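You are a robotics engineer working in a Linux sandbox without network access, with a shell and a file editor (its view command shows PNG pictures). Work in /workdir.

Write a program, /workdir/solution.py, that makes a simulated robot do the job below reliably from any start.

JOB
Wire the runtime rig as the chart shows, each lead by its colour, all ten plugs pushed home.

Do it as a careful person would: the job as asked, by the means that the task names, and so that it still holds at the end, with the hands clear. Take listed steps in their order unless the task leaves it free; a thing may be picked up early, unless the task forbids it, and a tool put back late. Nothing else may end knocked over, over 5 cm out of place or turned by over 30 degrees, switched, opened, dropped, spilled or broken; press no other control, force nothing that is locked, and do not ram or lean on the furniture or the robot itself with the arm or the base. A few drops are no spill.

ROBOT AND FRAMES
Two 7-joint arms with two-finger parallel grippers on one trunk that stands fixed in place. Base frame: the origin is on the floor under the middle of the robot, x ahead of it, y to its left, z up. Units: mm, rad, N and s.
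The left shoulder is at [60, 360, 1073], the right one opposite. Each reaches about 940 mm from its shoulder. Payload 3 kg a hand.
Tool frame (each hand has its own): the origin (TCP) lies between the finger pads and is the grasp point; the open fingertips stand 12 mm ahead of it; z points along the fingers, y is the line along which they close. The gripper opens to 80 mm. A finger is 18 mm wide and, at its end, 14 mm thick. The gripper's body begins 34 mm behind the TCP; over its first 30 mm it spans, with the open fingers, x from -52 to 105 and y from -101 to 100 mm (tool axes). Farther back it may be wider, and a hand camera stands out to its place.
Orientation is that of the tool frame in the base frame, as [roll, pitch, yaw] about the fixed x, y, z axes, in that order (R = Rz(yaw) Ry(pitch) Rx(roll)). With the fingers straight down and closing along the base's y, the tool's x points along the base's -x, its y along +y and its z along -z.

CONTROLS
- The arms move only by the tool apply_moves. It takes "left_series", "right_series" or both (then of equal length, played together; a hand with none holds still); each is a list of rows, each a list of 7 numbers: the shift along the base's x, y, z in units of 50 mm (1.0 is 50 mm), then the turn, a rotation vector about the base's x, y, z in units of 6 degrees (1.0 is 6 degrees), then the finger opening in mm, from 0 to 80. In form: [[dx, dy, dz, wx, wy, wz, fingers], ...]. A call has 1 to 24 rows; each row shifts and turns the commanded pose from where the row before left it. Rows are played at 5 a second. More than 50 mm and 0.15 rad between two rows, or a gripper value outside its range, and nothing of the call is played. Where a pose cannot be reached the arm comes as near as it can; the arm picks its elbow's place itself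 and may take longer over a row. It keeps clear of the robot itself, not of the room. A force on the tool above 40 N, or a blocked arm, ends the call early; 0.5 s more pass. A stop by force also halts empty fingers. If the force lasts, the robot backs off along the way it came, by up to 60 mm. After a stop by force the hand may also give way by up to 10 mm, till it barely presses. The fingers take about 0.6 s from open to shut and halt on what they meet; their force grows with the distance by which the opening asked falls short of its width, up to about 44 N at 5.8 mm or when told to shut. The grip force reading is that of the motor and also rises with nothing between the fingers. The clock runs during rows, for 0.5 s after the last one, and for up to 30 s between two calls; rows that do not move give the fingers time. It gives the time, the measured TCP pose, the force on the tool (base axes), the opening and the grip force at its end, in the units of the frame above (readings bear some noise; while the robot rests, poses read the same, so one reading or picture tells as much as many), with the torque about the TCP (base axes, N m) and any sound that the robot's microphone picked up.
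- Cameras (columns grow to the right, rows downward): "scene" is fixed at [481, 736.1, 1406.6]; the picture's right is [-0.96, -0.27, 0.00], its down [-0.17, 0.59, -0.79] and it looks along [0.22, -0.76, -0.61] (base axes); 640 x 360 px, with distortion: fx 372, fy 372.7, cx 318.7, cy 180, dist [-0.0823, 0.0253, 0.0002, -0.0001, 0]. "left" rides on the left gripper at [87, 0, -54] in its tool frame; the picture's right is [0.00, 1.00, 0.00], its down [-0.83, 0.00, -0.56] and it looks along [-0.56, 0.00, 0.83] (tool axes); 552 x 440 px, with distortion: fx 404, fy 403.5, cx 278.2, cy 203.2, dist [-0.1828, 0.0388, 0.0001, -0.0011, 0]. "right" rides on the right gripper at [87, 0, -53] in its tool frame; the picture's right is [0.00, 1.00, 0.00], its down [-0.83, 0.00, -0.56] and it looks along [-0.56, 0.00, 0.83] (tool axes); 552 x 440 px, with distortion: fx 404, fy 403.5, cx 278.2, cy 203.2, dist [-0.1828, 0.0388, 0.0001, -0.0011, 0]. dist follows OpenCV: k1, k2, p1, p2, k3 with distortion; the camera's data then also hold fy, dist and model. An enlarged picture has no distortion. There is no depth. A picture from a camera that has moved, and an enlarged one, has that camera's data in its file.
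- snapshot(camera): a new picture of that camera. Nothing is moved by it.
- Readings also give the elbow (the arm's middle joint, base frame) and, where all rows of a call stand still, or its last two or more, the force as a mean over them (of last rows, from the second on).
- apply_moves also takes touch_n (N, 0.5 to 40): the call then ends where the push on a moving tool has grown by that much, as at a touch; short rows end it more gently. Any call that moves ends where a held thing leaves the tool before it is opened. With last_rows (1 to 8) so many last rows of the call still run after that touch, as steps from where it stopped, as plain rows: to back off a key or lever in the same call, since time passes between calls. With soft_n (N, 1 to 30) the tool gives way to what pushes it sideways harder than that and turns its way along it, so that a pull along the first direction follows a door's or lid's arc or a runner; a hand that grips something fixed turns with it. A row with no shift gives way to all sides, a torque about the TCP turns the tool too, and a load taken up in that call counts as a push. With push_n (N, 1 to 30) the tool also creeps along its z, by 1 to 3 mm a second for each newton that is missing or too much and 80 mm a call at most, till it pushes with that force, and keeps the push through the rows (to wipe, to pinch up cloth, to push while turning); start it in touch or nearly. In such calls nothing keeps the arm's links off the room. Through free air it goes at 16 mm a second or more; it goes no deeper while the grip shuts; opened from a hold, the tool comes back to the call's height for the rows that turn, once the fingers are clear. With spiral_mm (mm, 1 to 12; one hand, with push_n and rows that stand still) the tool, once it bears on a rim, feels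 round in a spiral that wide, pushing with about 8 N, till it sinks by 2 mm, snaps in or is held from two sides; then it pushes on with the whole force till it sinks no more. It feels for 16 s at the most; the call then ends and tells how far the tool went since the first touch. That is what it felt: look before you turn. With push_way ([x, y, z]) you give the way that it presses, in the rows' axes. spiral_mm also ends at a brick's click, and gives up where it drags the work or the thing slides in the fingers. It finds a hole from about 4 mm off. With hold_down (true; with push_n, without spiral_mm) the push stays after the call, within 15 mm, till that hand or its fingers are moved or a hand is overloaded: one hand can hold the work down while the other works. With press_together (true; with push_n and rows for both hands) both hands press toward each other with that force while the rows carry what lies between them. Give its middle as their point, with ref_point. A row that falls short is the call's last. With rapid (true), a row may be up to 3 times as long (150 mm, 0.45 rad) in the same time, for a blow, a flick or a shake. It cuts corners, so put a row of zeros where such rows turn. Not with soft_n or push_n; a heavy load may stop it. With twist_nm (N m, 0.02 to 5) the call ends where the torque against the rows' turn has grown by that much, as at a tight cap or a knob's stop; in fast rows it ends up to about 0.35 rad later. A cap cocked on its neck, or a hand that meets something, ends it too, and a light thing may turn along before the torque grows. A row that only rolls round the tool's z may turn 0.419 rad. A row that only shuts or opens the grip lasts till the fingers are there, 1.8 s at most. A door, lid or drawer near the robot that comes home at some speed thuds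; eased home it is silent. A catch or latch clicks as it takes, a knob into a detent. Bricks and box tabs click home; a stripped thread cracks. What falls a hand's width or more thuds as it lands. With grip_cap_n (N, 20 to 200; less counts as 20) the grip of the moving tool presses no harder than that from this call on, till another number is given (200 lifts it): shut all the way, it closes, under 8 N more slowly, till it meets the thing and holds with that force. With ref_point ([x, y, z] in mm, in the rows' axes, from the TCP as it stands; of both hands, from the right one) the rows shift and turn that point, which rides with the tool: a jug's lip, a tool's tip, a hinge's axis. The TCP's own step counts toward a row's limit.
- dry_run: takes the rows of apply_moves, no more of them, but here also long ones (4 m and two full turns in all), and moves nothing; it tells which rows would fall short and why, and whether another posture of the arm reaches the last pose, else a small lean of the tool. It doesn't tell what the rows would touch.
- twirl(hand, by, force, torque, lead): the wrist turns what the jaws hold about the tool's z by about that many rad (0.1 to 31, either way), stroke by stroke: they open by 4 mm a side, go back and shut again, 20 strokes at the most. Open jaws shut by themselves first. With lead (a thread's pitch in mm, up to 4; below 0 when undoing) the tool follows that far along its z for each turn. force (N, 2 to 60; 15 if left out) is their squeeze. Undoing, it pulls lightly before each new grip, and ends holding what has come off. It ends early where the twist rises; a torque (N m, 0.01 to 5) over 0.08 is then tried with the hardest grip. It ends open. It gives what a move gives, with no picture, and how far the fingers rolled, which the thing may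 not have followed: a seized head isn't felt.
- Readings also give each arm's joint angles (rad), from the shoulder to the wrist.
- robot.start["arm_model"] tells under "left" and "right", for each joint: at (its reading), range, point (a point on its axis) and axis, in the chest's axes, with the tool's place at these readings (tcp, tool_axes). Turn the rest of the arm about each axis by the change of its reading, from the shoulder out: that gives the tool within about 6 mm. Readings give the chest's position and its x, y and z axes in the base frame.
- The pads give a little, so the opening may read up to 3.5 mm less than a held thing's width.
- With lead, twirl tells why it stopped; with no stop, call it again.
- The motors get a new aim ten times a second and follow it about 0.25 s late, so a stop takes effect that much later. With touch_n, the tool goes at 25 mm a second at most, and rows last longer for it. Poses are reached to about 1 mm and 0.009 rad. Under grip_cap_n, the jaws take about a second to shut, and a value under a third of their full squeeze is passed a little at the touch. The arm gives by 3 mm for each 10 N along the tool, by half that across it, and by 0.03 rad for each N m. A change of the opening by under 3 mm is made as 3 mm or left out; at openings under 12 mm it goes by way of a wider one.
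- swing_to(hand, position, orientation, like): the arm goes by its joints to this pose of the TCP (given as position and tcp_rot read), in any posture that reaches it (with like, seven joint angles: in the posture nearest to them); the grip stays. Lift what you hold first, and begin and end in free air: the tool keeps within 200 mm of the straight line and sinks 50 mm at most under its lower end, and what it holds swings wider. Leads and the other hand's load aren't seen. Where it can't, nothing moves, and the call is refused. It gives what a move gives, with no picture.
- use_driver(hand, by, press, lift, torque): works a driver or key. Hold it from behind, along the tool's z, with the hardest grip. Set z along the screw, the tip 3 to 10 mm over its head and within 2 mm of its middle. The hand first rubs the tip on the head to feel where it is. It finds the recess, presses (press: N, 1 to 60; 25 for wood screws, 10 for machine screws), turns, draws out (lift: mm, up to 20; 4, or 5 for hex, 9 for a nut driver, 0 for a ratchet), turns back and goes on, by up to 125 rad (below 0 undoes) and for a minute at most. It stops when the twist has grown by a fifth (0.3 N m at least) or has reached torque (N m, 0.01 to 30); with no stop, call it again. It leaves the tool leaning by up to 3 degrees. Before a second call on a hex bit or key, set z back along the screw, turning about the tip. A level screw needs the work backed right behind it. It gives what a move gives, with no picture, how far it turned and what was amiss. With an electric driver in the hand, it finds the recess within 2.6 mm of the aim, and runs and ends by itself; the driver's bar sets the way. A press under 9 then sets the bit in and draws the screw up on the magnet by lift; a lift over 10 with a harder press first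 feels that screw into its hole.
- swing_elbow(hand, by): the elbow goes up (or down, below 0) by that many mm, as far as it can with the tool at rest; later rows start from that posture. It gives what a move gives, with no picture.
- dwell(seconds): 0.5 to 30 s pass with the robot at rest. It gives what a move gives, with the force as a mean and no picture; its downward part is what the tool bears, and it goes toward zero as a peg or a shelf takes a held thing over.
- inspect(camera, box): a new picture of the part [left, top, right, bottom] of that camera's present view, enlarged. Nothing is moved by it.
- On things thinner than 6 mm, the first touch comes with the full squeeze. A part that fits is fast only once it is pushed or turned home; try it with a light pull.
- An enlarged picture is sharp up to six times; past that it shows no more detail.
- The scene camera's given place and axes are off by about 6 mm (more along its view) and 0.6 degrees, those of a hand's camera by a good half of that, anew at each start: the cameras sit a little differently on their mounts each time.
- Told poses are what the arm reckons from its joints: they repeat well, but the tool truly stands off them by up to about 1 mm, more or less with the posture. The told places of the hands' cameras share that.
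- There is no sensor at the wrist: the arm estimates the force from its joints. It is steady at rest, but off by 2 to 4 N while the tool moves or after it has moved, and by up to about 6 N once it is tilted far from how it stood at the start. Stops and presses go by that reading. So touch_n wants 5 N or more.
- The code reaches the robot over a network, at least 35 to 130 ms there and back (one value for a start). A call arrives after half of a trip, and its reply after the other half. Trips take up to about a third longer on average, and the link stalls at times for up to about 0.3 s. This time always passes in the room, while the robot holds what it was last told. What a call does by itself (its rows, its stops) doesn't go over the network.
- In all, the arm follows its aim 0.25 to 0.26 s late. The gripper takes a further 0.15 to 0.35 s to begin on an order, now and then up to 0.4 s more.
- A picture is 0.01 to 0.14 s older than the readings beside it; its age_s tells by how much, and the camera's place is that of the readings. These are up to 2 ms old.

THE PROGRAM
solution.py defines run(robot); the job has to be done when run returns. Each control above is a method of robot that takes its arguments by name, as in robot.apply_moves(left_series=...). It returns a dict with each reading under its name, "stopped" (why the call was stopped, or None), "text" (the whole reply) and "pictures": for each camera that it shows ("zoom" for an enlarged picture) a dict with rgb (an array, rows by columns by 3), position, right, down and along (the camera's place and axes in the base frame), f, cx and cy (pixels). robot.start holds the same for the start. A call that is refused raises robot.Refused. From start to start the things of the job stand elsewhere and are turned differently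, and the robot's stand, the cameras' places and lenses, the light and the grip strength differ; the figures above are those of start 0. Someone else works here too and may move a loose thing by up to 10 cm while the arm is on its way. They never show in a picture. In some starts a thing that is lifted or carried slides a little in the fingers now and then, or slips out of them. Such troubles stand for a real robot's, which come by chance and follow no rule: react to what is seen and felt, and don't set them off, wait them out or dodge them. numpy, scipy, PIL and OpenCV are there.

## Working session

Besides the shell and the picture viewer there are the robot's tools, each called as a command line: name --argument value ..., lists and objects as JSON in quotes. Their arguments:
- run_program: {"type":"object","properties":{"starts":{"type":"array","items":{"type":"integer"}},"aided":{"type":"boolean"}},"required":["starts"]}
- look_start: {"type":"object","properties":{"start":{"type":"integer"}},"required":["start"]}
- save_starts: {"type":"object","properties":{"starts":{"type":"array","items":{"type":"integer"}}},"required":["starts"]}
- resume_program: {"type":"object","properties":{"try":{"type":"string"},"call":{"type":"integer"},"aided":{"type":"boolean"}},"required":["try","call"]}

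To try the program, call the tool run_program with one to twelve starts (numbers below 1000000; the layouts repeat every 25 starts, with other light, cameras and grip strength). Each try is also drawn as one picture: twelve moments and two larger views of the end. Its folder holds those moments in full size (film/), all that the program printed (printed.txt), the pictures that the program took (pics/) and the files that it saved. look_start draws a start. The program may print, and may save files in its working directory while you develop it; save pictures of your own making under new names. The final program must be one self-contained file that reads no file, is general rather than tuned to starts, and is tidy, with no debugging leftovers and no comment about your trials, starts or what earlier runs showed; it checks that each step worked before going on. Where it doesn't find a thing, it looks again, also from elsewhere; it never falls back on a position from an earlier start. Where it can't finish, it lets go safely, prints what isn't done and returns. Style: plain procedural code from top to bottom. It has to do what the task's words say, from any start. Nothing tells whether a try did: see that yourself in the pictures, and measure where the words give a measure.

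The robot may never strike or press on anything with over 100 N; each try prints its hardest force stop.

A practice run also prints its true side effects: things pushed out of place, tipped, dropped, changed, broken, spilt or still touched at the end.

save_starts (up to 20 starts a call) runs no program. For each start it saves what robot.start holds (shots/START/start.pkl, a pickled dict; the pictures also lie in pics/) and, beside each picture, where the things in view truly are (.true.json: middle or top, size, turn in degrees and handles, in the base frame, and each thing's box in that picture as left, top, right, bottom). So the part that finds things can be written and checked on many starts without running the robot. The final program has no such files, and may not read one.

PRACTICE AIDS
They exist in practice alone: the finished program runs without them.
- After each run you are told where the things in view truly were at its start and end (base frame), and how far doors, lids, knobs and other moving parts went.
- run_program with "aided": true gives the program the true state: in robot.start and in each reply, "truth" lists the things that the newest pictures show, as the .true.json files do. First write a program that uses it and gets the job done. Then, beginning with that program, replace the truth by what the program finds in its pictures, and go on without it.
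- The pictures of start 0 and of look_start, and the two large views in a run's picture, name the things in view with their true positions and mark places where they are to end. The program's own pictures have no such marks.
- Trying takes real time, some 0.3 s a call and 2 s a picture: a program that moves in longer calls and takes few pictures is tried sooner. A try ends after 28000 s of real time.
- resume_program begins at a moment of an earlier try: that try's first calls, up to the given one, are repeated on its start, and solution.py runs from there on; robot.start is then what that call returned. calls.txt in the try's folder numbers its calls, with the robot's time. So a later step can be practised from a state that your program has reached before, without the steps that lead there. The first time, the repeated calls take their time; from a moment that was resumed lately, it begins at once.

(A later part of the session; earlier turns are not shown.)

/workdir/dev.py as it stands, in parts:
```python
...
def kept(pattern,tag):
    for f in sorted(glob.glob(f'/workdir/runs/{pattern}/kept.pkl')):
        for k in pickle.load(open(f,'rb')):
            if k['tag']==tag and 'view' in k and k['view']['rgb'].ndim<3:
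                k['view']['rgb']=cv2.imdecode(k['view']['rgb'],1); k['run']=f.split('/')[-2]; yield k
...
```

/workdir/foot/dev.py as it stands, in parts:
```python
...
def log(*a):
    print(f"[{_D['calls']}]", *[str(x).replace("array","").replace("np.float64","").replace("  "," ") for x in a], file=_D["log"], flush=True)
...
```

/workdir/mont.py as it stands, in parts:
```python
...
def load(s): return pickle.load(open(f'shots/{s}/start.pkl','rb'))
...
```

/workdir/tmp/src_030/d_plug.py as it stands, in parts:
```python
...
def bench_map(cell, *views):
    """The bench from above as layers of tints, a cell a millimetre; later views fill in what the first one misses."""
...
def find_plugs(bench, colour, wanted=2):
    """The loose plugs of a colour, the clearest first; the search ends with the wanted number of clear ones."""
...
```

```bash
cd /workdir; cat src/b_arm.py src/b_cam.py; cat foot/dev.py; cat build.sh
```

```text
# ---------------------------------------------------------------- moving and looking

def tool_pose(cell, hand):
    now = cell["now"]
    return np.array(now[hand + "_position"]), Rotation.from_euler("xyz", now[hand + "_tcp_rot"]).as_matrix()


def joints(cell, hand):
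    return np.array(cell["now"][hand + "_joint angles"])


def arrived(cell, hand, pos, rot):
    at, axes = tool_pose(cell, hand)
    return np.linalg.norm(at - pos) < 4 and Rotation.from_matrix(rot @ axes.T).magnitude() < 0.04


def glide(cell, hand, pos, rot, opening, stride=25.0, rest=0, **options):
    """Move the tool along a straight line; tells whether it got there."""
    start, axes = cell["aim"][hand]
    shift, spin = pos - start, Rotation.from_matrix(rot @ axes.T).as_rotvec()
    count = int(np.clip(np.ceil(max(np.linalg.norm(shift) / stride, np.linalg.norm(spin) / 0.07)), 1, 24 - rest))
    rows = [[*(shift / count / 50), *(np.degrees(spin) / count / 6), opening]] * count
    rows += [[0] * 6 + [opening]] * rest
    cell["now"] = cell["robot"].apply_moves(**{hand + "_series": rows}, **options)
    cell["aim"][hand] = tool_pose(cell, hand) if cell["now"]["stopped"] else (pos, rot)
    return not cell["now"]["stopped"] and arrived(cell, hand, pos, rot)


def corners(origin, axes, xs, ys, zs):
    return origin + np.stack(np.meshgrid(xs, ys, zs), axis=-1).reshape(-1, 3) @ axes.T


def hand_points(opening):
    """Points that fill the fingers, the gripper's body and its camera, in the tool frame."""
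    half = opening / 2
    parts = [((-20, 20), (-101, 101), (-60, -34)), ((-30, 30), (-101, 101), (-95, -62)),
             ((-54, -30), (-18, 18), (-84, -47)), ((80, 104), (-14, 14), (-66, -54)),
             ((90, 113), (-14, 14), (-84, -68)), ((-40, 40), (-40, 40), (-200, -200))]
    for side in (-1, 1):
        parts += [((-9, 9), (side * half, side * (half + 14)), (-6, 12)),
                  ((-9, 9), (side * (half + 3), side * (half + 20)), (-13, -13)),
                  ((-10, 10), (side * (half + 8), side * (half + 27)), (-34, -20))]
    return np.vstack([corners(0, np.eye(3), *[np.linspace(a, b, int(abs(b - a) / 13) + 2) for a, b in part])
                      for part in parts])


def solids(cell):
    """The instruments and the plugs in their sockets, as (origin, axes, low corner, high corner)."""
    found = []
    for name, pose in cell["boxes"].items():
        width, depth, height = BOXES[name]["size"]
        found.append((face_frame(pose)[0], turn(UP, pose[2]), (0, -width / 2, 0), (depth, width / 2, height)))
    for name, label in cell["plugged"]:
        pose = cell["boxes"][name]
        found += [(socket_point(pose, name, label), turn(UP, pose[2]), (-length, -radius, -radius), (0, radius, radius))
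                  for length, radius in ((BODY, 6), (BODY + BOOT + 10, 4))]
    return found


def clearance(cell, points):
    """The least distance from these points to an instrument, a plug in its socket or the wall."""
    least = points[:, 1].min() - cell["wall"]
    for origin, axes, low, high in solids(cell):
        local = (points - origin) @ axes
        least = min(least, np.linalg.norm(local - np.clip(local, low, high), axis=1).min())
    if "sphere" in cell["boxes"]:
        pose = cell["boxes"]["sphere"]
        dome = face_frame(pose)[0] + heading(pose[2]) * BOXES["sphere"]["size"][1] / 2 + UP * BOXES["sphere"]["size"][2]
        least = min(least, np.linalg.norm(points - dome, axis=1).min() - DOME_RADIUS)
    return least


def swing_is_clear(cell, hand, q_from, q_to, shape):
    """Whether the hand and the arm keep off everything while the joints go from one posture to the other."""
    gaps = []
    for share in np.linspace(0, 1, 12):
        pos, rot, *chain = arm_chain(cell, hand, q_from + share * (q_to - q_from))
        points = pos + shape @ rot.T
        arm_gap = min(gap for _, _, gap in wall_gaps(cell, *chain))
        gaps.append(min(clearance(cell, points), points[:, 2].min() - TABLE_Z - 6, arm_gap + 16))
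    return min(gaps) >= min(12, gaps[0] - 1, gaps[-1] - 1)


def find_route(cell, hand, pos, rot, shape, ceiling):
    """The stops (posture, place, axes) on a clear way to a pose: straight, else over the top or round the front."""
    ends = tool_pose(cell, hand), (pos, rot)
    for height, setback in ((0, 0), (830, 0), (0, 40), (860, 0), (860, 40), (900, 0), (980, 0), (980, 60)):
        poses = [(np.array([x - setback, y, max(z, height)]), axes)
                 for (x, y, z), axes in ends if z < height - 5 or setback]
        stops = [(posture(cell, hand, *pose), *pose) for pose in poses + [(pos, rot)]]
        postures = [joints(cell, hand)] + [stop[0] for stop in stops]
        if height <= ceiling and all(q is not None for q in postures) and all(
                swing_is_clear(cell, hand, a, b, shape) for a, b in zip(postures, postures[1:])):
            return stops
    return []


def pauses(cell, hand, q_from, q_to):
    """Stops that split a swing near the wall; in one piece, the elbow would stray where the arm is not dexterous."""
    stops = []
    for q in np.linspace(q_from, q_to, int(np.abs(q_to - q_from).max() / 0.35) + 2)[1:-1]:
        pos, rot, *chain = arm_chain(cell, hand, q)
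        if wall_gaps(cell, *chain)[0][2] < 80 and 0.09 < dexterity(cell, hand, q) < 0.25:
            stops.append((q, pos, rot))
    return stops


def swing(cell, hand, q, pos, rot):
    """Swing the arm by its joints to a pose, in the posture q; tells whether it got there."""
    try:
        cell["now"] = cell["robot"].swing_to(hand=hand, position=list(pos), like=list(q),
                                             orientation=list(Rotation.from_matrix(rot).as_euler("xyz")))
    except cell["robot"].Refused as refusal:
        log("travel refused", hand, pos, q, refusal)  #D
        cell["refused"].append((hand, q))
        return False
    cell["aim"][hand] = tool_pose(cell, hand) if cell["now"]["stopped"] else (pos, rot)
    return not cell["now"]["stopped"] and arrived(cell, hand, pos, rot)


def travel(cell, hand, pos, rot, load=()):
    """Bring the tool, and the load's points, through free air to a pose; back out where the arm is blocked."""
    shape = np.vstack([hand_points(cell["now"][hand + "_gripper_width"]), *load])
    route, there = find_route(cell, hand, pos, rot, shape, 860 if len(load) else np.inf), False
    route or log("travel: no route", hand, pos, joints(cell, hand))  #D
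    for goal in route:
        for stop in pauses(cell, hand, joints(cell, hand), goal[0]) + [goal]:
            start = joints(cell, hand), *tool_pose(cell, hand)
            there = swing(cell, hand, *stop)
            if cell["now"]["stopped"]:
                log("travel blocked", hand, stop[1], tool_pose(cell, hand)[0])  #D
                swing(cell, hand, *start)
                return False
        if not there:
            log("travel failed", hand, goal[1], tool_pose(cell, hand)[0])  #D
            break
    return there


def set_fingers(cell, hand, opening):
    glide(cell, hand, *cell["aim"][hand], opening, rest=2)
    return cell["now"][hand + "_gripper_width"]


def park(cell, hand):
    place = np.array([520, 400, 1010] if hand == "left" else [600, max(-400, cell["wall"] + 180), 1150])
    rot = grip_axes(0.3, 0.5) if hand == "left" else grip_axes(-0.3, 0.6)
    return np.linalg.norm(tool_pose(cell, hand)[0] - place) < 30 or travel(cell, hand, place, rot)


def make_room(cell, hand):
    """Park the other hand."""
    return park(cell, "right" if hand == "left" else "left")


def look(cell, hand, around=None):
    """A picture from a hand's camera; enlarged to the given points, if any."""
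    if around is None:
        picture = cell["robot"].snapshot(camera=hand)["pictures"][hand]
    else:
        pixels = project(around[0], around[1])
        box = np.clip(np.r_[pixels.min(axis=0), pixels.max(axis=0)], 0, np.tile(around[0]["rgb"].shape[1::-1], 2))
        picture = cell["robot"].inspect(camera=hand, box=box.astype(int).tolist())["pictures"]["zoom"]
    return dict(corrected(picture, cell["fix"][hand]), hand=hand, tool=tool_pose(cell, hand),
                opening=cell["now"][hand + "_gripper_width"])


def new_cell(robot):
    """All that the program knows of the robot and the rig."""
    arms = {hand: {key: np.array(value, float) for key, value in robot.start["arm_model"][hand].items()}
            for hand in HANDS}
    for model in arms.values():
        model["axis"] /= np.linalg.norm(model["axis"], axis=1)[:, None]
    cell = dict(robot=robot, now=robot.start, arms=arms, chest=np.array(robot.start["chest position"]),
                fix={hand: np.zeros(6) for hand in HANDS}, wall=-np.inf, boxes={}, plugged={}, stuck=set(),
                last_seen={}, misses=[], refused=[])
    cell["aim"] = {hand: tool_pose(cell, hand) for hand in HANDS}
    return cell


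# ---------------------------------------------------------------- cameras

def corrected(picture, fix):
    """The picture's camera, shifted and turned on its mount by fix (six numbers, in its own axes)."""
    axes = np.stack([picture["right"], picture["down"], picture["along"]], axis=1)
    return dict(picture, origin=picture["position"] + axes @ fix[:3],
                axes=axes @ Rotation.from_rotvec(fix[3:]).as_matrix())


def project(view, points):
    """Pixels of points in the base frame."""
    local = (np.asarray(points, float) - view["origin"]) @ view["axes"]
    depth = np.maximum(local[..., 2], 1.0)
    x, y = local[..., 0] / depth, local[..., 1] / depth
    if "dist" in view:
        k1, k2, p1, p2, k3 = view["dist"]
        r = np.minimum(x * x + y * y, 1.6)
        scale = 1 + r * (k1 + r * (k2 + r * k3))
        x, y = (x * scale + 2 * p1 * x * y + p2 * (r + 2 * x * x),
                y * scale + p1 * (r + 2 * y * y) + 2 * p2 * x * y)
    return np.stack([view["f"] * x + view["cx"], view.get("fy", view["f"]) * y + view["cy"]], axis=-1)


def shows(view, point):
    pixel = project(view, point)
    return bool((pixel > 0).all() and (pixel < view["rgb"].shape[1::-1]).all())


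def sample(view, points):
    """The picture's colours at a grid of points, and which of them it shows."""
    pixels = project(view, points).astype(np.float32)
    rows, columns = view["rgb"].shape[:2]
    seen = (pixels > 0).all(-1) & (pixels[..., 0] < columns - 1) & (pixels[..., 1] < rows - 1)
    colours = cv2.remap(view["rgb"], pixels[..., 0], pixels[..., 1], cv2.INTER_LINEAR,
                        borderMode=cv2.BORDER_REPLICATE)
    return colours.astype(np.float32), seen


def plane_grid(origin, across, down, columns, rows):
    return origin + np.asarray(columns)[None, :, None] * across + np.asarray(rows)[:, None, None] * down


def disc(size):
    return cv2.getStructuringElement(cv2.MORPH_ELLIPSE, (size, size))


def grown(mask, size):
    return cv2.dilate(mask.astype(np.uint8), np.ones((size, size)))


def cleaned(mask, size):
    """A mask without its parts that are thinner than size."""
    return cv2.morphologyEx(mask.astype(np.uint8), cv2.MORPH_OPEN, np.ones((size, size)))


def likeness(image, template):
    """Correlation of a colour template with the image at every offset, each less its mean colour."""
    rows, columns = template.shape[:2]
    template = template - template.mean(axis=(0, 1))
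    product = sum(cv2.matchTemplate(*pair, cv2.TM_CCORR) for pair in zip(cv2.split(image), cv2.split(template)))
    sums, squares = [table[rows:, columns:] - table[:-rows, columns:]
                     - table[rows:, :-columns] + table[:-rows, :-columns]
                     for table in cv2.integral2(image, sdepth=cv2.CV_64F)]
    variance = (squares - sums ** 2 / (rows * columns)).sum(axis=-1)
    return product / np.sqrt(np.maximum(variance, 1e-6) * (template ** 2).sum())


def peak(scores):
    """Row and column of the highest score, to a fraction of a cell, and that score."""
    i, j = np.unravel_index(np.argmax(scores), scores.shape)
    place = [float(i), float(j)]
    for axis, (line, k) in enumerate(((scores[:, j], i), (scores[i], j))):
        if 0 < k < len(line) - 1:
            place[axis] += 0.5 * (line[k + 1] - line[k - 1]) / max(2 * line[k] - line[k - 1] - line[k + 1], 1e-9)
    return place[0], place[1], float(scores[i, j])




# ---- development aids
import pickle as _pk, copy as _cp, os as _os
np.set_printoptions(precision=1, suppress=True, linewidth=250)
_D = dict(truth=[], kept=[], log=open("log.txt", "w"), calls=0, cells={}, trace=[])
def log(*a):
    print(f"[{_D['calls']}]", *[str(x).replace("array","").replace("np.float64","").replace("  "," ") for x in a], file=_D["log"], flush=True)
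def show(x):
    if isinstance(x, list): return [np.r_[p["pose"] * [1, 1, 57.3], 100 * p["likeness"]].round(1).tolist() for p in x]
    return x and {k: v if isinstance(v, (str, tuple)) and k != "aim" else v[0].round().tolist() if k == "aim" else v[:2].round().tolist() if k == "pull" else round(float(v), 2) for k, v in x.items() if k not in ("pose", "thickness", "spots")}
def _slim(cell): return _cp.deepcopy({k: [{a: b for a, b in m.items() if a != "spots"} for m in v] if k == "misses" else v for k, v in cell.items() if k not in ("robot", "now")})
def keep(tag, **k):
    if k.get("view") is None: return
    if "cell" in k: k["cell"] = _slim(k["cell"])
    if "grip" in k: k["grip"] = {a: b for a, b in k["grip"].items() if a != "spots"}
    enc = lambda v: dict(v, rgb=cv2.imencode(".jpg", v["rgb"], [cv2.IMWRITE_JPEG_QUALITY, 97, cv2.IMWRITE_JPEG_SAMPLING_FACTOR, cv2.IMWRITE_JPEG_SAMPLING_FACTOR_444])[1])
    k["more"], k["view"] = [enc(v) for v in k.get("more", [])], enc(k["view"])
    _D["kept"].append(dict(k, tag=tag, truth=_D["truth"], call=_D["calls"]))
def checkpoint(cell): _D["cells"][_D["calls"]] = _slim(cell); log("-- checkpoint")
def restore(cell):
    if RESUME is None: return cell
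    cells = _pk.load(open(f"/workdir/runs/{RESUME[0]}/cells.pkl", "rb")); _D["calls"] = RESUME[1]
    old = cells[RESUME[1]]
    return dict(cell, **dict(old, misses=[m for m in old["misses"] if isinstance(m, dict)]))
def true_plugs(colour, raw=False):
    T = [t for t in _D["truth"] if t["name"] == colour + " plug"]
    if raw:
        return [np.r_[t["centre"], (t["yaw"] + 270) % 360 - 180, t["tilt"]] for t in T]
    return [np.r_[np.array(t["centre"]) + heading(np.radians(t["yaw"] + 90)) * (6 - PLUGS[colour][2] / 2), (t["yaw"] + 270) % 360 - 180, t["tilt"] - 90].round().astype(int).tolist() for t in T]
def true_box(name):
    return [np.r_[(np.array(t["centre"]) - heading(np.radians(t["yaw"] + 90)) * t["size"][1] / 2)[:2], t["yaw"] + 90] for t in _D["truth"]
            if t["name"] == dict(supply="bench supply", driver="driver box", sphere="light sphere", logger="runtime logger")[name]]
class _Spy:
    def __init__(s, r): s._r = r; s.start = r.start; s.Refused = r.Refused
    def __getattr__(s, n):
        def f(**k):
            r = getattr(s._r, n)(**k)
            _D["calls"] += 1
            _D["trace"].append(dict(call=_D["calls"], name=n, stopped=r.get("stopped"), **{k: r.get(k) for k in r if k.startswith(("left_", "right_")) or k == "time"}))
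            if r.get("pictures"): _D["truth"] = r.get("truth") or []
            if r.get("stopped") and "touch_n" not in k and "spiral_mm" not in k: log("!! STOP", n, r["stopped"][:120])
            for l in r["text"].split("\n"):
                if l.startswith("heard") and l != "heard: snap": log("!!", l)
            return r
        return f
_run = run
def run(robot):
    try:
        _run(_Spy(robot))
    finally:
        _pk.dump(_D["kept"], open("kept.pkl", "wb")); _pk.dump(_D["cells"], open("cells.pkl", "wb")); _pk.dump(_D["trace"], open("trace.pkl", "wb"))
RESUME = None
#!/bin/bash
# build.sh [footer]: concatenate src/*.py (+ a development footer) into solution.py; without a footer, the final build
cd /workdir
if [ -n "$1" ]; then cat src/*.py "$@" > solution.py
else cat src/*.py | grep -v '#D$' | sed 's/if not cell\["boxes"\] and not survey/if not survey/; s/ as refusal:/:/' | sed -e :a -e '/^\n*$/{$d;N;ba' -e '}' > solution.py; fi
python3 -m py_compile solution.py; wc -l solution.py
```

```bash
cd /workdir; cat km2.py | head -30; python3 - <<'E'
import pickle
K=pickle.load(open('runs/030_start241/kept.pkl','rb'))
print([(k['call'],k['tag'],k.get('colour','')[:1]) for k in K if k['call']>200 and k['tag']!='hand'])
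E
grep -n "" runs/030_start241/log.txt | grep -E "seek white|SHIFT|DRAG|close|replan|plan white|PLUGGED|MISS|dragged|SWEEP|not near|shut" | cut -c1-240 | awk -F: '$1>400' | tail -90
```

```text
# km2.py COLS SCALE RUN:call[:tag] ... -> montage (nearest kept view) in tmp/a.png
import sys; from dev import *
cols,scale=int(sys.argv[1]),float(sys.argv[2]); ims=[]; KK={}; run=None
for a in sys.argv[3:]:
    if 'start' in a: run=a; KK[run]=pickle.load(open(f'/workdir/runs/{run}/kept.pkl','rb')); continue
    c,_,tag=a.partition(':')
    k=min((k for k in KK[run] if not tag or k['tag']==tag),key=lambda k:abs(k['call']-int(c)))
    im=cv2.resize(cv2.imdecode(k['view']['rgb'],1),(int(552*scale),int(440*scale)),interpolation=cv2.INTER_AREA)
    cv2.putText(im,f"{run.split('start')[1]}: {k['call']} {k['tag']}",(4,14),0,.5,(255,255,0),1); ims.append(im)
while len(ims)%cols: ims.append(ims[0]*0)
save('/workdir/tmp/a.png',np.vstack([np.hstack(ims[i:i+cols]) for i in range(0,len(ims),cols)]))
[(214, 'lanes', 'y'), (218, 'close', 'w'), (225, 'lifted', 'w'), (236, 'lanes', 'y'), (240, 'seek', 'y'), (243, 'close', 'y'), (250, 'lifted', 'y'), (254, 'socket', 'y'), (274, 'seek', 'y'), (277, 'close', 'y'), (286, 'lifted', 'y'), (290, 'socket', 'y'), (311, 'lanes', 'w'), (315, 'seek', 'w'), (320, 'seek', 'w'), (324, 'close', 'w'), (328, 'seek', 'w'), (332, 'seek', 'w'), (339, 'seek', 'w'), (342, 'close', 'w'), (346, 'seek', 'w'), (350, 'seek', 'w'), (357, 'seek', 'w'), (366, 'dragged', ''), (372, 'seek', 'w'), (377, 'seek', 'w'), (386, 'seek', 'w'), (391, 'seek', 'w'), (398, 'seek', 'w'), (401, 'close', 'w'), (405, 'seek', 'w'), (410, 'seek', 'w'), (420, 'seek', 'w'), (425, 'seek', 'w'), (429, 'seek', 'w'), (432, 'close', 'w'), (436, 'seek', 'w'), (441, 'seek', 'w'), (451, 'seek', 'w'), (456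, 'seek', 'w'), (463, 'seek', 'w'), (466, 'close', 'w'), (470, 'seek', 'w'), (475, 'seek', 'w'), (485, 'seek', 'w'), (490, 'seek', 'w'), (494, 'seek', 'w'), (497, 'close', 'w'), (501, 'seek', 'w'), (506, 'seek', 'w'), (516, 'seek', 'w'), (521, 'seek', 'w'), (528, 'seek', 'w'), (531, 'close', 'w'), (535, 'seek', 'w'), (540, 'seek', 'w'), (550, 'seek', 'w'), (555, 'seek', 'w'), (562, 'seek', 'w'), (565, 'close', 'w'), (569, 'seek', 'w'), (574, 'seek', 'w'), (584, 'seek', 'w'), (589, 'seek', 'w'), (596, 'seek', 'w'), (609, 'dragged', ''), (616, 'lanes', 'g'), (626, 'seek', 'g'), (633, 'close', 'g'), (640, 'lifted', 'g'), (644, 'socket', 'g'), (668, 'seek', 'g'), (671, 'close', 'g'), (678, 'lifted', 'g'), (682, 'socket', 'g'), (700, 'final', ''), (702, 'final', ''), (705, 'final', ''), (707, 'final', ''), (717, 'lanes', 'w'), (722, 'seek', 'w'), (727, 'seek', 'w'), (737, 'seek', 'w'), (742, 'seek', 'w'), (749, 'seek', 'w'), (752, 'close', 'w'), (756, 'seek', 'w'), (761, 'seek', 'w'), (766, 'seek', 'w'), (770, 'seek', 'w'), (777, 'seek', 'w'), (780, 'close', 'w'), (784, 'seek', 'w'), (789, 'seek', 'w'), (794, 'seek', 'w'), (798, 'seek', 'w'), (805, 'seek', 'w'), (809, 'close', 'w'), (813, 'seek', 'w'), (818, 'seek', 'w'), (823, 'seek', 'w'), (827, 'seek', 'w'), (834, 'seek', 'w'), (837, 'close', 'w'), (841, 'seek', 'w'), (846, 'seek', 'w'), (851, 'seek', 'w'), (855, 'seek', 'w'), (862, 'seek', 'w'), (866, 'close', 'w'), (873, 'lifted', 'w'), (883, 'seek', 'w'), (888, 'seek', 'w'), (895, 'close', 'w'), (903, 'seek', 'w'), (908, 'seek', 'w'), (913, 'seek', 'w'), (920, 'close', 'w'), (928, 'lifted', 'w'), (935, 'socket', 'w'), (955, 'seek', 'w'), (964, 'dragged', ''), (970, 'seek', 'w'), (973, 'close', 'w'), (980, 'lifted', 'w'), (993, 'seek', 'w'), (1006, 'dragged', ''), (1011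, 'final', ''), (1014, 'final', ''), (1017, 'final', ''), (1019, 'final', ''), (1024, 'lanes', 'w'), (1030, 'seek', 'w'), (1033, 'close', 'w'), (1038, 'swept', ''), (1045, 'lifted', 'w'), (1058, 'seek', 'w'), (1065, 'swept', ''), (1076, 'seek', 'w'), (1083, 'swept', ''), (1093, 'seek', 'w'), (1100, 'swept', ''), (1110, 'seek', 'w'), (1117, 'swept', ''), (1127, 'seek', 'w'), (1134, 'swept', ''), (1144, 'seek', 'w'), (1151, 'swept', ''), (1161, 'seek', 'w'), (1168, 'swept', ''), (1178, 'seek', 'w'), (1183, 'final', ''), (1185, 'final', ''), (1188, 'final', ''), (1190, 'final', ''), (1195, 'lanes', 'w'), (1203, 'seek', 'w'), (1208, 'final', ''), (1210, 'final', ''), (1213, 'final', ''), (1215, 'final', '')]
443:[866] close [[621.7, -47.6, -111.2, 57.5], [641.7, -38.2, -81.2, 54.8]] true []
444:[866] replan {'tilt': 0.0, 'back': 4.0, 'skew': 3.14, 'opening': 23.5, 'cost': 9.66, 'hand': 'right', 'aim': [705.0, -31.0, 753.0]}
446:[871] shut 10.1 [0.2, -2.5, 5.6] 2.6
449:[883] seek white -45 [[633.1, -45.8, -151.0, 61.4], [699.5, -29.3, 54.2, 66.9]] true []
450:[888] seek white 45 [[633.1, -48.0, -150.5, 66.4], [699.5, -31.6, 54.6, 71.8]] true []
451:[888] plan white ('logger', 'CH 2') 0.0 [[699.5, -31.6, 54.6, 71.8]] {'tilt': 0.77, 'back': 23.0, 'skew': 0.0, 'opening': 17.5, 'cost': 3.13, 'roll': 0.0, 'hand': 'right'}
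452:[888] plan white ('sphere', 'TEMP') 12 [[633.1, -48.0, -150.5, 66.4]] None
453:[895] close [] true []
454:[895] replan None
455:[895] MISS
457:[903] seek white -48 [[627.1, -46.3, -150.6, 59.6], [696.0, -20.9, 51.0, 65.3]] true []
458:[908] seek white 42 [[626.9, -48.7, -150.4, 58.8], [695.6, -23.1, 51.0, 63.6]] true []
459:[913] seek white -138 [[627.0, -46.3, -151.1, 66.1], [696.2, -20.4, 51.3, 72.7]] true []
460:[913] plan white ('logger', 'CH 2') 0.0 [[696.2, -20.4, 51.3, 72.7]] {'tilt': 0.77, 'back': 20.0, 'skew': -0.17, 'opening': 20.84, 'cost': 9.44, 'roll': 0.0, 'hand': 'right'}
461:[913] plan white ('sphere', 'TEMP') 12 [[627.0, -46.3, -151.1, 66.1]] None
462:[920] close [[694.2, -23.3, 50.3, 58.0]] true []
463:[920] replan {'tilt': 0.77, 'back': 23.0, 'skew': -0.17, 'opening': 20.84, 'cost': 14.26, 'roll': 0.0, 'hand': 'right'}
465:[925] shut 9.7 [0.3, -2.6, 3.7] 1.3
482:[950] PLUGGED white ('logger', 'CH 2') 1335.7
484:[955] seek white -46 [[687.4, -89.6, 123.6, 78.5]] true []
485:[955] plan white ('sphere', 'TEMP') 0.0 [[687.4, -89.6, 123.6, 78.5]] None
486:[955] DRAG white [[687.4, -89.6, 123.6, 78.5]] {'tilt': 0.58, 'back': 15.0, 'skew': 0.0, 'rise': 0.0, 'opening': 0.0, 'pull': [-65.0, 0.0], 'cost': 9.18, 'hand': 'right'}
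488:[962] shut 0.0 [-0.8, -0.8, 0.3] 0.2
489:[963] dragged [-64.  0.4  0.6] False
490:[966] MISS
492:[970] seek white -90 [[632.9, -159.6, 158.1, 77.2]] true []
493:[970] plan white ('sphere', 'TEMP') 0.0 [[632.9, -159.6, 158.1, 77.2]] None
494:[970] SHIFT white [[632.9, -159.6, 158.1, 77.2]] {'tilt': 0.0, 'back': 4.0, 'skew': 3.14, 'opening': 17.5, 'cost': 10.77, 'hand': 'right', 'aim': [711.0, -136.0, 753.0]}
495:[973] close [[629.1, -159.0, 159.4, 83.4]] true []
496:[973] replan {'tilt': 0.0, 'back': 4.0, 'skew': 3.14, 'opening': 17.5, 'cost': 11.57, 'hand': 'right', 'aim': [711.0, -136.0, 753.0]}
498:[978] shut 9.5 [-0.8, -2.2, 0.3] 0.4
501:[993] seek white -160 [[691.3, -139.0, 82.1, 69.4]] true []
502:[993] plan white ('sphere', 'TEMP') 0.0 [[691.3, -139.0, 82.1, 69.4]] None
503:[993] DRAG white [[691.3, -139.0, 82.1, 69.4]] {'tilt': 0.77, 'back': 15.0, 'skew': 0.0, 'rise': 0.0, 'opening': 0.0, 'pull': [-65.0, 0.0], 'cost': 7.33, 'hand': 'right'}
505:[1004] shut 0.0 [-0.6, 0.5, 1.1] 0.6
506:[1005] dragged [-46.5 -0.1  1.4] True
507:[1008] MISS
525:[1030] seek white -139 [[655.2, -154.9, 107.3, 66.8]] true []
526:[1030] plan white ('sphere', 'TEMP') 0.0 [[655.2, -154.9, 107.3, 66.8]] None
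527:[1030] SHIFT white [[655.2, -154.9, 107.3, 66.8]] {'tilt': 0.0, 'back': 15.0, 'skew': 3.14, 'opening': 17.5, 'cost': 58.11, 'hand': 'right', 'aim': [700.0, -136.0, 753.0]}
528:[1033] close [[653.2, -153.5, 107.6, 82.1]] true []
529:[1033] replan {'tilt': 0.0, 'back': 15.0, 'skew': 3.14, 'opening': 17.5, 'cost': 56.02, 'hand': 'right', 'aim': [700.0, -136.0, 753.0]}
530:[1033] SWEEP [((3.7034565787141687), 12), ((4.912322911268061), 16), ((6.119113389612534), 20)]
532:[1042] shut 9.7 [-0.8, -1.6, 4.1] 1.8
536:[1058] seek white -155 [[674.5, -158.5, 95.0, 72.5]] true []
537:[1058] plan white ('sphere', 'TEMP') 0.0 [[674.5, -158.5, 95.0, 72.5]] None
538:[1058] DRAG white [[674.5, -158.5, 95.0, 72.5]] {'tilt': 0.38, 'back': 62.0, 'skew': 3.49, 'opening': 24.76, 'cost': 65.55, 'pull': [17.0, -78.0], 'hand': 'right'}
539:[1060] SWEEP [((3.868535372427488), -12), ((4.9237768912256135), -16), ((6.1064090269493905), -20)]
540:[1066] not near [-0.5 0.6 12.9] [-0.5, -1.0, 0.3] None
541:[1068] MISS
543:[1076] seek white -158 [[674.4, -158.6, 95.3, 69.9]] true []
544:[1076] plan white ('sphere', 'TEMP') 0.0 [[674.4, -158.6, 95.3, 69.9]] None
545:[1076] DRAG white [[674.4, -158.6, 95.3, 69.9]] {'tilt': 0.77, 'back': 62.0, 'skew': 3.14, 'opening': 23.5, 'cost': 67.84, 'pull': [13.0, -59.0], 'hand': 'right'}
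546:[1078] SWEEP [((6.160345290371133), -20), ((7.342983740607959), -24), ((8.541525037918792), -28)]
547:[1084] not near [ 0.2 -0.1 12.9] [-2.1, -0.6, 1.7] None
548:[1086] MISS
550:[1093] seek white -159 [[674.2, -158.2, 95.5, 70.0]] true []
551:[1093] plan white ('sphere', 'TEMP') 0.0 [[674.2, -158.2, 95.5, 70.0]] None
552:[1093] DRAG white [[674.2, -158.2, 95.5, 70.0]] {'tilt': 0.77, 'back': 62.0, 'skew': 3.14, 'opening': 23.5, 'cost': 76.73, 'pull': [13.0, -58.0], 'hand': 'right'}
553:[1095] SWEEP [((5.857570759754903), -16), ((6.156941579797335), -20), ((7.343977961513006), -24)]
554:[1101] not near [-0.  0.1 13.3] [-1.6, -1.6, 1.5] None
555:[1103] MISS
557:[1110] seek white -158 [[674.2, -158.3, 95.4, 69.7]] true []
558:[1110] plan white ('sphere', 'TEMP') 0.0 [[674.2, -158.3, 95.4, 69.7]] None
559:[1110] DRAG white [[674.2, -158.3, 95.4, 69.7]] {'tilt': 0.38, 'back': 62.0, 'skew': 3.14, 'opening': 17.5, 'cost': 89.18, 'pull': [9.0, -39.0], 'hand': 'right'}
560:[1112] SWEEP [((3.9566462717495123), -12), ((4.936238346084979), -16), ((6.107234355317324), -20)]
561:[1118] not near [ 0.3 -0.3 12.8] [-1.8, -1.5, 0.8] None
562:[1120] MISS
564:[1127] seek white -158 [[674.2, -158.2, 95.2, 70.1]] true []
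565:[1127] plan white ('sphere', 'TEMP') 0.0 [[674.2, -158.2, 95.2, 70.1]] None
566:[1127] DRAG white [[674.2, -158.2, 95.2, 70.1]] {'tilt': 0.38, 'back': 62.0, 'skew': 3.14, 'opening': 23.5, 'cost': 98.16, 'pull': [11.0, -39.0], 'hand': 'right'}
567:[1129] SWEEP [((3.809393334381255), -12), ((4.929370890223708), -16), ((6.107607739048623), -20)]
568:[1135] not near [ 0.3 0.3 13.2] [0.0, -2.3, 1.2] None
569:[1137] MISS
571:[1144] seek white -158 [[674.3, -158.5, 95.4, 69.8]] true []
572:[1144] plan white ('sphere', 'TEMP') 0.0 [[674.3, -158.5, 95.4, 69.8]] None
573:[1144] DRAG white [[674.3, -158.5, 95.4, 69.8]] {'tilt': 0.77, 'back': 62.0, 'skew': 3.14, 'opening': 17.5, 'cost': 94.37, 'pull': [13.0, -59.0], 'hand': 'right'}
574:[1146] SWEEP [((5.0239518184997465), -16), ((6.153779550453443), -20), ((7.341971217633863), -24)]
575:[1152] not near [-0. -0. 13.] [-1.5, -0.6, 0.0] None
576:[1154] MISS
578:[1161] seek white -159 [[674.2, -158.6, 95.1, 69.7]] true []
579:[1161] plan white ('sphere', 'TEMP') 0.0 [[674.2, -158.6, 95.1, 69.7]] None
580:[1161] DRAG white [[674.2, -158.6, 95.1, 69.7]] {'tilt': 0.38, 'back': 62.0, 'skew': 3.14, 'opening': 17.5, 'cost': 111.79, 'pull': [9.0, -39.0], 'hand': 'right'}
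581:[1163] SWEEP [((3.9295624283528676), -12), ((4.9319130001431635), -16), ((6.107254367622381), -20)]
582:[1169] not near [ 0.1 0.2 12.8] [0.2, -0.7, 0.5] None
583:[1171] MISS
585:[1178] seek white -159 [[674.5, -158.6, 95.2, 70.5]] true []
586:[1178] plan white ('sphere', 'TEMP') 0.0 [[674.5, -158.6, 95.2, 70.5]] None
604:[1203] seek white -159 [[674.3, -158.4, 95.4, 70.1]] true []
605:[1203] plan white ('sphere', 'TEMP') 0.0 [[674.3, -158.4, 95.4, 70.1]] None
```

```bash
cd /workdir; python3 km2.py 4 0.72 030_start241 214:lanes 218:close 225:lifted 236:lanes 315:seek 324:close 372:seek 398:seek 883:seek 955:seek 1030:seek 1058:seek
```

```text
(no output)
```

View /workdir/tmp/a.png

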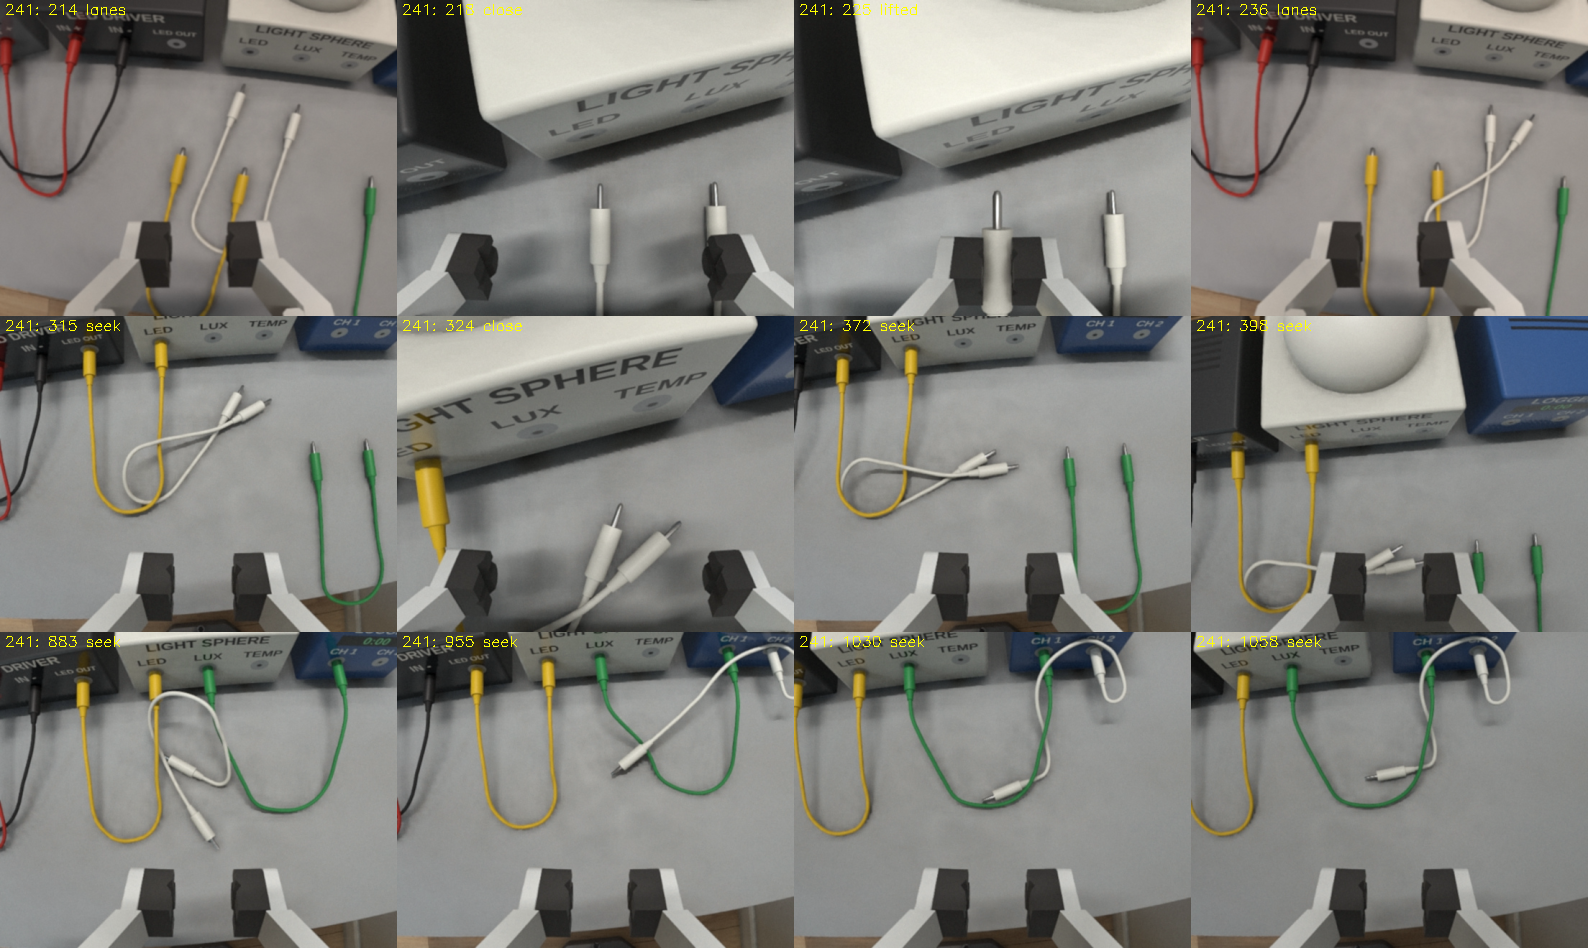

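```bash
cd /workdir; python3 ev.py '024*' '027*' '028*' '030*' 2>&1 | cut -c1-170; cat dev.py
```

```text
024:200 * r r b <b y y pw w <g g pp*p
024:201 r r b b y Ry~(272) Ty(285) Ty(300) Ry~(319) * Sy @py w w g Rg~(536) SgX(550) SgX(571) Sg ~X(608) g p*pp
024:202 Sb r r b b y Ty(238) y Sg w X(340) X(352) Tw(367) <w g Rg~(482) g 
024:203 r r b b y y w Tw(366) *X(388) w pg Sg~X(503) Tg(518) Tg(533) Tg(549) Sg g 
024:204 r r b b y y w w g Rg~(393) Tg(408) Tg(423) g 
024:205 Sb r r b Tb(192) b y y Sg w w g Rg~(467) g p
024:206 Sb Sb r <r b b Sw y y w w Tg(406) X(434) g Tg(485) Tg(500) Tg(515) Sg Tg(554) Sg Sg g 
024:207 r r b b y y w w g g 
024:208 r r b b y y w Tw(316) w Tg(376) g Tg(426) Sg ~X(467) g 
024:209 r r b ~X(176) Tb(191) b y y w w <g g 
024:210 Sb r r b @b y y Sg w w g Tg(462) Rg~(486) Tg(502) ~X(520) ~X(535) ~X(550) Tg(565) g 
024:211 Sb Sb Sb r r b Rb(237) b y y w w Tg(439) <g Tg(488) g 
027:212 r r b b y y w w g g 
027:213 Sb Sb r r b b y y Sg w w g Tg(429) g 
027:214 Sb r r b b y y Sg w w ~X(403) ~X(425) ~X(445) Rg(470) ~X(492) ~<g g 
027:215 Sb r r b b y y w Tw(310) w Tg(362) <g Tg(414) g 
027:216 r r b b Sw y Ty(269) <@@@@y X(354) X(376) X(388) Tw(409) X(431) X(449) X(469) Sw @@@@w @@@@w X(635) <X(659) Tg(678) @@@@g X(761) Tg(776) @@@@g 
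027:217 Sb r r Sy b b Sw y y w w #X(424) g g 
027:218 r r b <b y y Sg w w g Rg~(386) g 
027:219 Sb r r b b y y w w <g g 
027:220 Sb Sb Sb r r @@pb Tb(276) b y y w w g g 
027:221 r r b b y y w w ~X(373) g Rg(442) g 
027:222 Sb r r b b y y w w g Tg(403) Tg(418) g 
027:223 r r b b y y w w g <g 
028:224 Sb r r b b y y w w <g g 
028:225 r r b <b y y w w <g g 
028:226 r r b b y Ry(284) Ty(299) Ry~(318) Sy?X(325) Sy#X(351) Ty(367) y w w g Rg~(525) Sg g 
028:227 Sb r r b <b y Ty(239) <y Sg w X(341) X(353) Tw(368) SwX(382) w g Rg~(491) g 
028:228 r r b b y y w Tw(364) *X(386) w g g 
028:229 Sb r r b b y y w w g Rg~(406) Tg(421) Tg(436) Sg< g 
028:230 Sb r r b Tb(184) <b y y Sg w w g Rg~(464) g 
028:231 Sb Sb r <r b b y y w Rw(330) w Tg(395) g Rg~(461) Tg(476) pg 
028:232 * r r b <b X(231) y y w w g g 
028:233 r r b b y y w Tw(324) w Tg(383) <g Tg(438) Tg(453) Tg(468) Sg#<X(491) Sg<X(517) Tg(539) * Sg?X(552) Tg(574) g 
028:234 r r b ~X(166) Tb(181) b y y w w <g g 
028:235 Sb r r b b y y Sg w w g Tg(437) g 
030:236 Sb Sb Sb r r b Tb(250) <b y y w w Tg(461) <g Tg(520) g 
030:237 r r b b y y w w g g 
030:238 Sb Sb Sb r r b b y y Sg w w g Tg(445) ~X(463) g 
030:239 Sb r r b b y y Sg w w <g g 
030:240 r r b b y y w Tw(284) w Tg(342) <g Tg(393) <g 
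030:241 r r b b Sw y y ?X(324) ?X(342) Rw(368) * ?X(401) Sw?X(432) * ?X(466) Sw?X(497) * ?X(531) * Sw?X(565) * Tw(611) g g * ?X(752) * ?X(780) * Sw?X(809) * ?X(837) * Sw 
030:242 Sb r r Sy b b Sw y y w w #X(428) g ~g 
030:243 r r b <b y y Sg w w g Rg~(394) g 
030:244 Sb r r b b y y w w <g ~X(425) ~X(440) ~X(455) Sg Tg(491) g 
030:245 Sb Sb Sb r r @@pb Tb(269) <b y y w w X(487) g g 
030:246 r r b b y y w w ~X(396) g ~X(472) ~X(492) ~X(510) Tg(526) g 
030:247 Sb r r b b y y w w g Tg(404) Tg(419) <g 
import glob,json,pickle,time,os
for _f in sorted(glob.glob('/workdir/src/*.py')): exec(compile(open(_f).read(),_f,'exec'))
def load(s): return pickle.load(open(f'/workdir/shots/{s}/start.pkl','rb'))
def save(n,im): cv2.imwrite(n,np.ascontiguousarray(np.clip(im,0,255).astype(np.uint8)[:,:,::-1]))
def truth_start(s):
    T={}
    for c in ['scene','left','right']:
        for t in json.load(open(f'/workdir/shots/{s}/pics/000_{c}.true.json'))['things']: T[(t['name'],tuple(t['centre']))]=t
    return list(T.values())
BN={'bench supply':'supply','driver box':'driver','light sphere':'sphere','runtime logger':'logger'}
def true_face(t):
    y=np.radians(t['yaw']+90); return np.r_[(np.array(t['centre'])-heading(y)*t['size'][1]/2)[:2],y]
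np.set_printoptions(precision=2,suppress=True,linewidth=200)
def surveys():
    for f in sorted(glob.glob('/workdir/runs/*/survey.pkl'),key=lambda f:(f.split('/')[-2][:3],int(f.split('start')[1].split('/')[0]))):
        yield f.split('/')[-2],pickle.load(open(f,'rb'))
def picture(path):
    p=json.load(open(path+'.json')); p={k:(np.array(v) if isinstance(v,list) else v) for k,v in p.items()}
    p['rgb']=cv2.imread(path+'.png')[:,:,::-1].copy(); return p
def hand_view(path,opening=40,fix=np.zeros(6)):
    v=corrected(picture(path),fix)
    cam=np.array([[0,1,0],[-.83,0,-.56],[-.56,0,.83]]).T
    u,_,w=np.linalg.svd(np.stack([v['right'],v['down'],v['along']],1)@np.linalg.inv(cam)); rot=u@w
    return dict(v,tool=(v['position']-rot@np.array([87,0,-54]),rot),opening=opening)
SC=[]
def kept(pattern,tag):
    for f in sorted(glob.glob(f'/workdir/runs/{pattern}/kept.pkl')):
        for k in pickle.load(open(f,'rb')):
            if k['tag']==tag and 'view' in k and k['view']['rgb'].ndim<3:
                k['view']['rgb']=cv2.imdecode(k['view']['rgb'],1); k['run']=f.split('/')[-2]; yield k
def log(*a): pass
def keep(*a,**k): pass
```

```bash
cd /workdir; cat > t57.py <<'E'
# lane shifts: did they cross the mate?
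import sys,re,ast; from dev import *
dec=lambda v: dict(v,rgb=cv2.imdecode(v['rgb'],1))
for pat in sys.argv[1:]:
  for f in sorted(glob.glob(f'runs/{pat}/kept.pkl')):
    run=f.split('/')[1]; K=None
    for l in open(f'runs/{run}/log.txt'):
        m=re.match(r'\[(\d+)\] (SHIFT|DRAG) (\w+) (\[\[.*?\]\]) (\{.*\})',l)
        if not m: continue
        K=K or pickle.load(open(f,'rb')); c=int(m[1])
        k=[k for k in K if k['call']==c and k['tag']=='lanes']
        if not k: continue
        k=k[0]; b=bench_map(k['cell'],dec(k['view']),*map(dec,k['more'])); P=find_plugs(b,m[3])[:2]
        p=ast.literal_eval(m[4])[0]; g=ast.literal_eval(m[5]); mates=[q['pose'] for q in P if np.linalg.norm(q['pose'][:2]-p[:2])>5]
        aim=g.get('aim'); cross=bool(mates and aim and (mates[0][1]-p[1])*(mates[0][1]-aim[1])<0)
        print(run[-3:],int(run[-3:])%25,c,m[2],k['colour'][0],m[3],np.round(p[:3]),'mate',mates and np.round(mates[0]*[1,1,57.3]),'aim',aim and aim[:2],g['cost'],'CROSS'*cross,flush=True)
E
python3 t57.py '024*' '027*' > tmp/o1.txt 2>&1 & python3 t57.py '028*' '030*' > tmp/o2.txt 2>&1; wait; cat tmp/o1.txt tmp/o2.txt | sort -k2n
```

```text
202 2 18 SHIFT r black [731. 156.   4.] mate [729.  91.   6.] aim [721.0, 134.0] 0.78 
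202 2 274 SHIFT w green [ 694. -273.   -3.] mate [ 698. -207.   -3.] aim [680.0, -268.0] 0.89 
227 2 18 SHIFT r black [729. 156.   4.] mate [728.  90.   6.] aim [719.0, 134.0] 0.85 
227 2 276 SHIFT w green [ 693. -274.   -3.] mate [ 697. -208.   -3.] aim [680.0, -269.0] 0.91 
229 4 50 SHIFT r black [700. 107.  11.] mate [714.  42.  11.] aim [681.0, 100.0] 1.24 
205 5 301 SHIFT w green [ 676. -240.  -29.] mate [ 644. -297.  -29.] aim [669.0, -220.0] 0.69 
205 5 43 SHIFT r black [646. 164. -12.] mate [633. 100. -13.] aim [630.0, 155.0] 0.85 
230 5 295 SHIFT w green [ 678. -240.  -29.] mate [ 645. -298.  -29.] aim [671.0, -221.0] 0.7 
230 5 41 SHIFT r black [647. 164. -12.] mate [633. 100. -13.] aim [631.0, 156.0] 0.84 
206 6 227 SHIFT y white [729. -78.   6.] mate [723. -12.   5.] aim [680.0, -92.0] 1.92 
206 6 38 SHIFT r black [714. 120. -12.] mate [700.  56. -12.] aim [681.0, 107.0] 1.43 
206 6 58 SHIFT r black [686. 107. -16.] mate [682.  61. -10.] aim [681.0, 123.0] 0.91 
231 6 18 SHIFT r black [711. 121. -13.] mate [698.  56. -13.] aim [679.0, 107.0] 1.65 
231 6 38 SHIFT r black [683. 107. -15.] mate [678.  62. -10.] aim [680.0, 123.0] 1.45 
210 10 303 SHIFT w green [ 588. -250.  -26.] mate [ 618. -191.  -26.] aim [579.0, -236.0] 0.74 
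210 10 52 SHIFT r black [587. 186. -18.] mate [567. 123. -18.] aim [582.0, 175.0] 1.29 
235 10 295 SHIFT w green [ 590. -250.  -26.] mate [ 619. -191.  -26.] aim [580.0, -237.0] 0.71 
235 10 52 SHIFT r black [587. 185. -18.] mate [567. 122. -18.] aim [582.0, 174.0] 0.84 
211 11 57 SHIFT r black [734. 162.   6.] mate [722.  99.   4.] aim [681.0, 142.0] 1.72 
211 11 77 SHIFT r black [695. 149.  -6.] mate [725. 101.   1.] aim [681.0, 142.0] 1.13 
211 11 97 SHIFT r black [698. 149.  -4.] mate [723. 102.   2.] aim [681.0, 142.0] 0.84 
236 11 108 SHIFT r black [684. 159.   4.] mate [716. 104.   8.] aim [681.0, 142.0] 0.7 
236 11 68 SHIFT r black [734. 162.   6.] mate [732.  99.   2.] aim [681.0, 142.0] 1.69 
236 11 88 SHIFT r black [686. 145.  -3.] mate [716. 104.   8.] aim [681.0, 158.0] 0.75 
213 13 18 SHIFT r black [670. 133.  -2.] mate [668.  67.  -2.] aim [631.0, 116.0] 1.5 
213 13 277 SHIFT w green [ 648. -283.   12.] mate [ 634. -219.   12.] aim [651.0, -270.0] 0.49 
213 13 38 SHIFT r black [636. 118.  -5.] mate [665.  68.   1.] aim [631.0, 132.0] 0.94 
238 13 18 SHIFT r black [670. 133.  -2.] mate [668.  67.  -2.] aim [630.0, 116.0] 1.56 
238 13 298 SHIFT w green [ 647. -283.   12.] mate [ 633. -219.   12.] aim [649.0, -270.0] 0.49 
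238 13 38 SHIFT r black [636. 119.  -4.] mate [665.  67.   1.] aim [630.0, 108.0] 0.71 
238 13 58 SHIFT r black [636. 112.  -7.] mate [663.  68.   0.] aim [630.0, 124.0] 0.88 
214 14 282 SHIFT w green [ 709. -235.  -24.] mate [ 682. -296.  -26.] aim [721.0, -220.0] 0.64 
214 14 44 SHIFT r black [715. 148.   9.] mate [705. 213.   9.] aim [721.0, 119.0] 1.28 
239 14 295 SHIFT w green [ 708. -236.  -24.] mate [ 681. -297.  -26.] aim [719.0, -221.0] 0.64 
239 14 46 SHIFT r black [715. 146.   8.] mate [705. 211.   9.] aim [720.0, 134.0] 0.59 
215 15 18 SHIFT r black [696.   0.  -7.] mate [705.  66.  -7.] aim [700.0, -24.0] 2.22 
216 16 200 SHIFT y white [744.  -6. -16.] mate [726. -71. -15.] aim [719.0, -105.0] 2.8 CROSS
241 16 214 SHIFT y white [745.  -6. -16.] mate [727. -71. -15.] aim [720.0, -113.0] 2.8 CROSS
217 17 149 SHIFT b yellow [658. -55.   6.] mate [ 664. -120.    0.] aim [652.0, -71.0] 0.66 
217 17 247 SHIFT y white [ 683. -178.  -36.] mate [ 643. -230.  -36.] aim [620.0, -176.0] 3.04 
217 17 45 SHIFT r black [649.   3.  -5.] mate [655.  69.  -5.] aim [652.0, -17.0] 0.75 
242 17 141 SHIFT b yellow [657. -55.   6.] mate [ 663. -119.    1.] aim [650.0, -71.0] 0.77 
242 17 241 SHIFT y white [ 681. -177.  -36.] mate [ 641. -229.  -36.] aim [617.0, -167.0] 3.07 
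242 17 46 SHIFT r black [648.   3.  -6.] mate [655.  69.  -6.] aim [650.0, -17.0] 0.74 
218 18 239 SHIFT w green [ 708. -432.   -0.] mate [ 708. -365.    0.] aim [700.0, -450.0] 1.3 
243 18 245 SHIFT w green [ 707. -432.    0.] mate [ 707. -366.   -0.] aim [699.0, -450.0] 1.3 
219 19 59 SHIFT r black [630. 102.  -4.] mate [635. 167.  -4.] aim [620.0, 76.0] 0.93 
244 19 64 SHIFT r black [630. 100.  -4.] mate [635. 166.  -4.] aim [620.0, 76.0] 0.96 
220 20 18 SHIFT r black [637.  98. -33.] mate [600.  45. -36.] aim [630.0, 82.0] 1.39 
220 20 38 SHIFT r black [635.  82. -34.] mate [599.  44. -32.] aim [630.0, 98.0] 1.38 
220 20 58 SHIFT r black [636.  98. -25.] mate [599.  44. -31.] aim [630.0, 82.0] 1.18 
245 20 18 SHIFT r black [638.  98. -33.] mate [600.  44. -36.] aim [631.0, 82.0] 1.16 
245 20 38 SHIFT r black [636.  80. -34.] mate [599.  43. -31.] aim [631.0, 98.0] 1.22 
245 20 58 SHIFT r black [637.  95. -26.] mate [599.  43. -30.] aim [631.0, 82.0] 1.04 
222 22 39 SHIFT r black [714.  88. -17.] mate [578. 323.  -2.] aim [679.0, 73.0] 1.43 
247 22 41 SHIFT r black [714.  89. -17.] mate [694.  25. -17.] aim [681.0, 74.0] 1.42 
224 24 48 SHIFT r black [643. 148. -29.] mate [611.  91. -29.] aim [630.0, 140.0] 1.13 
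```

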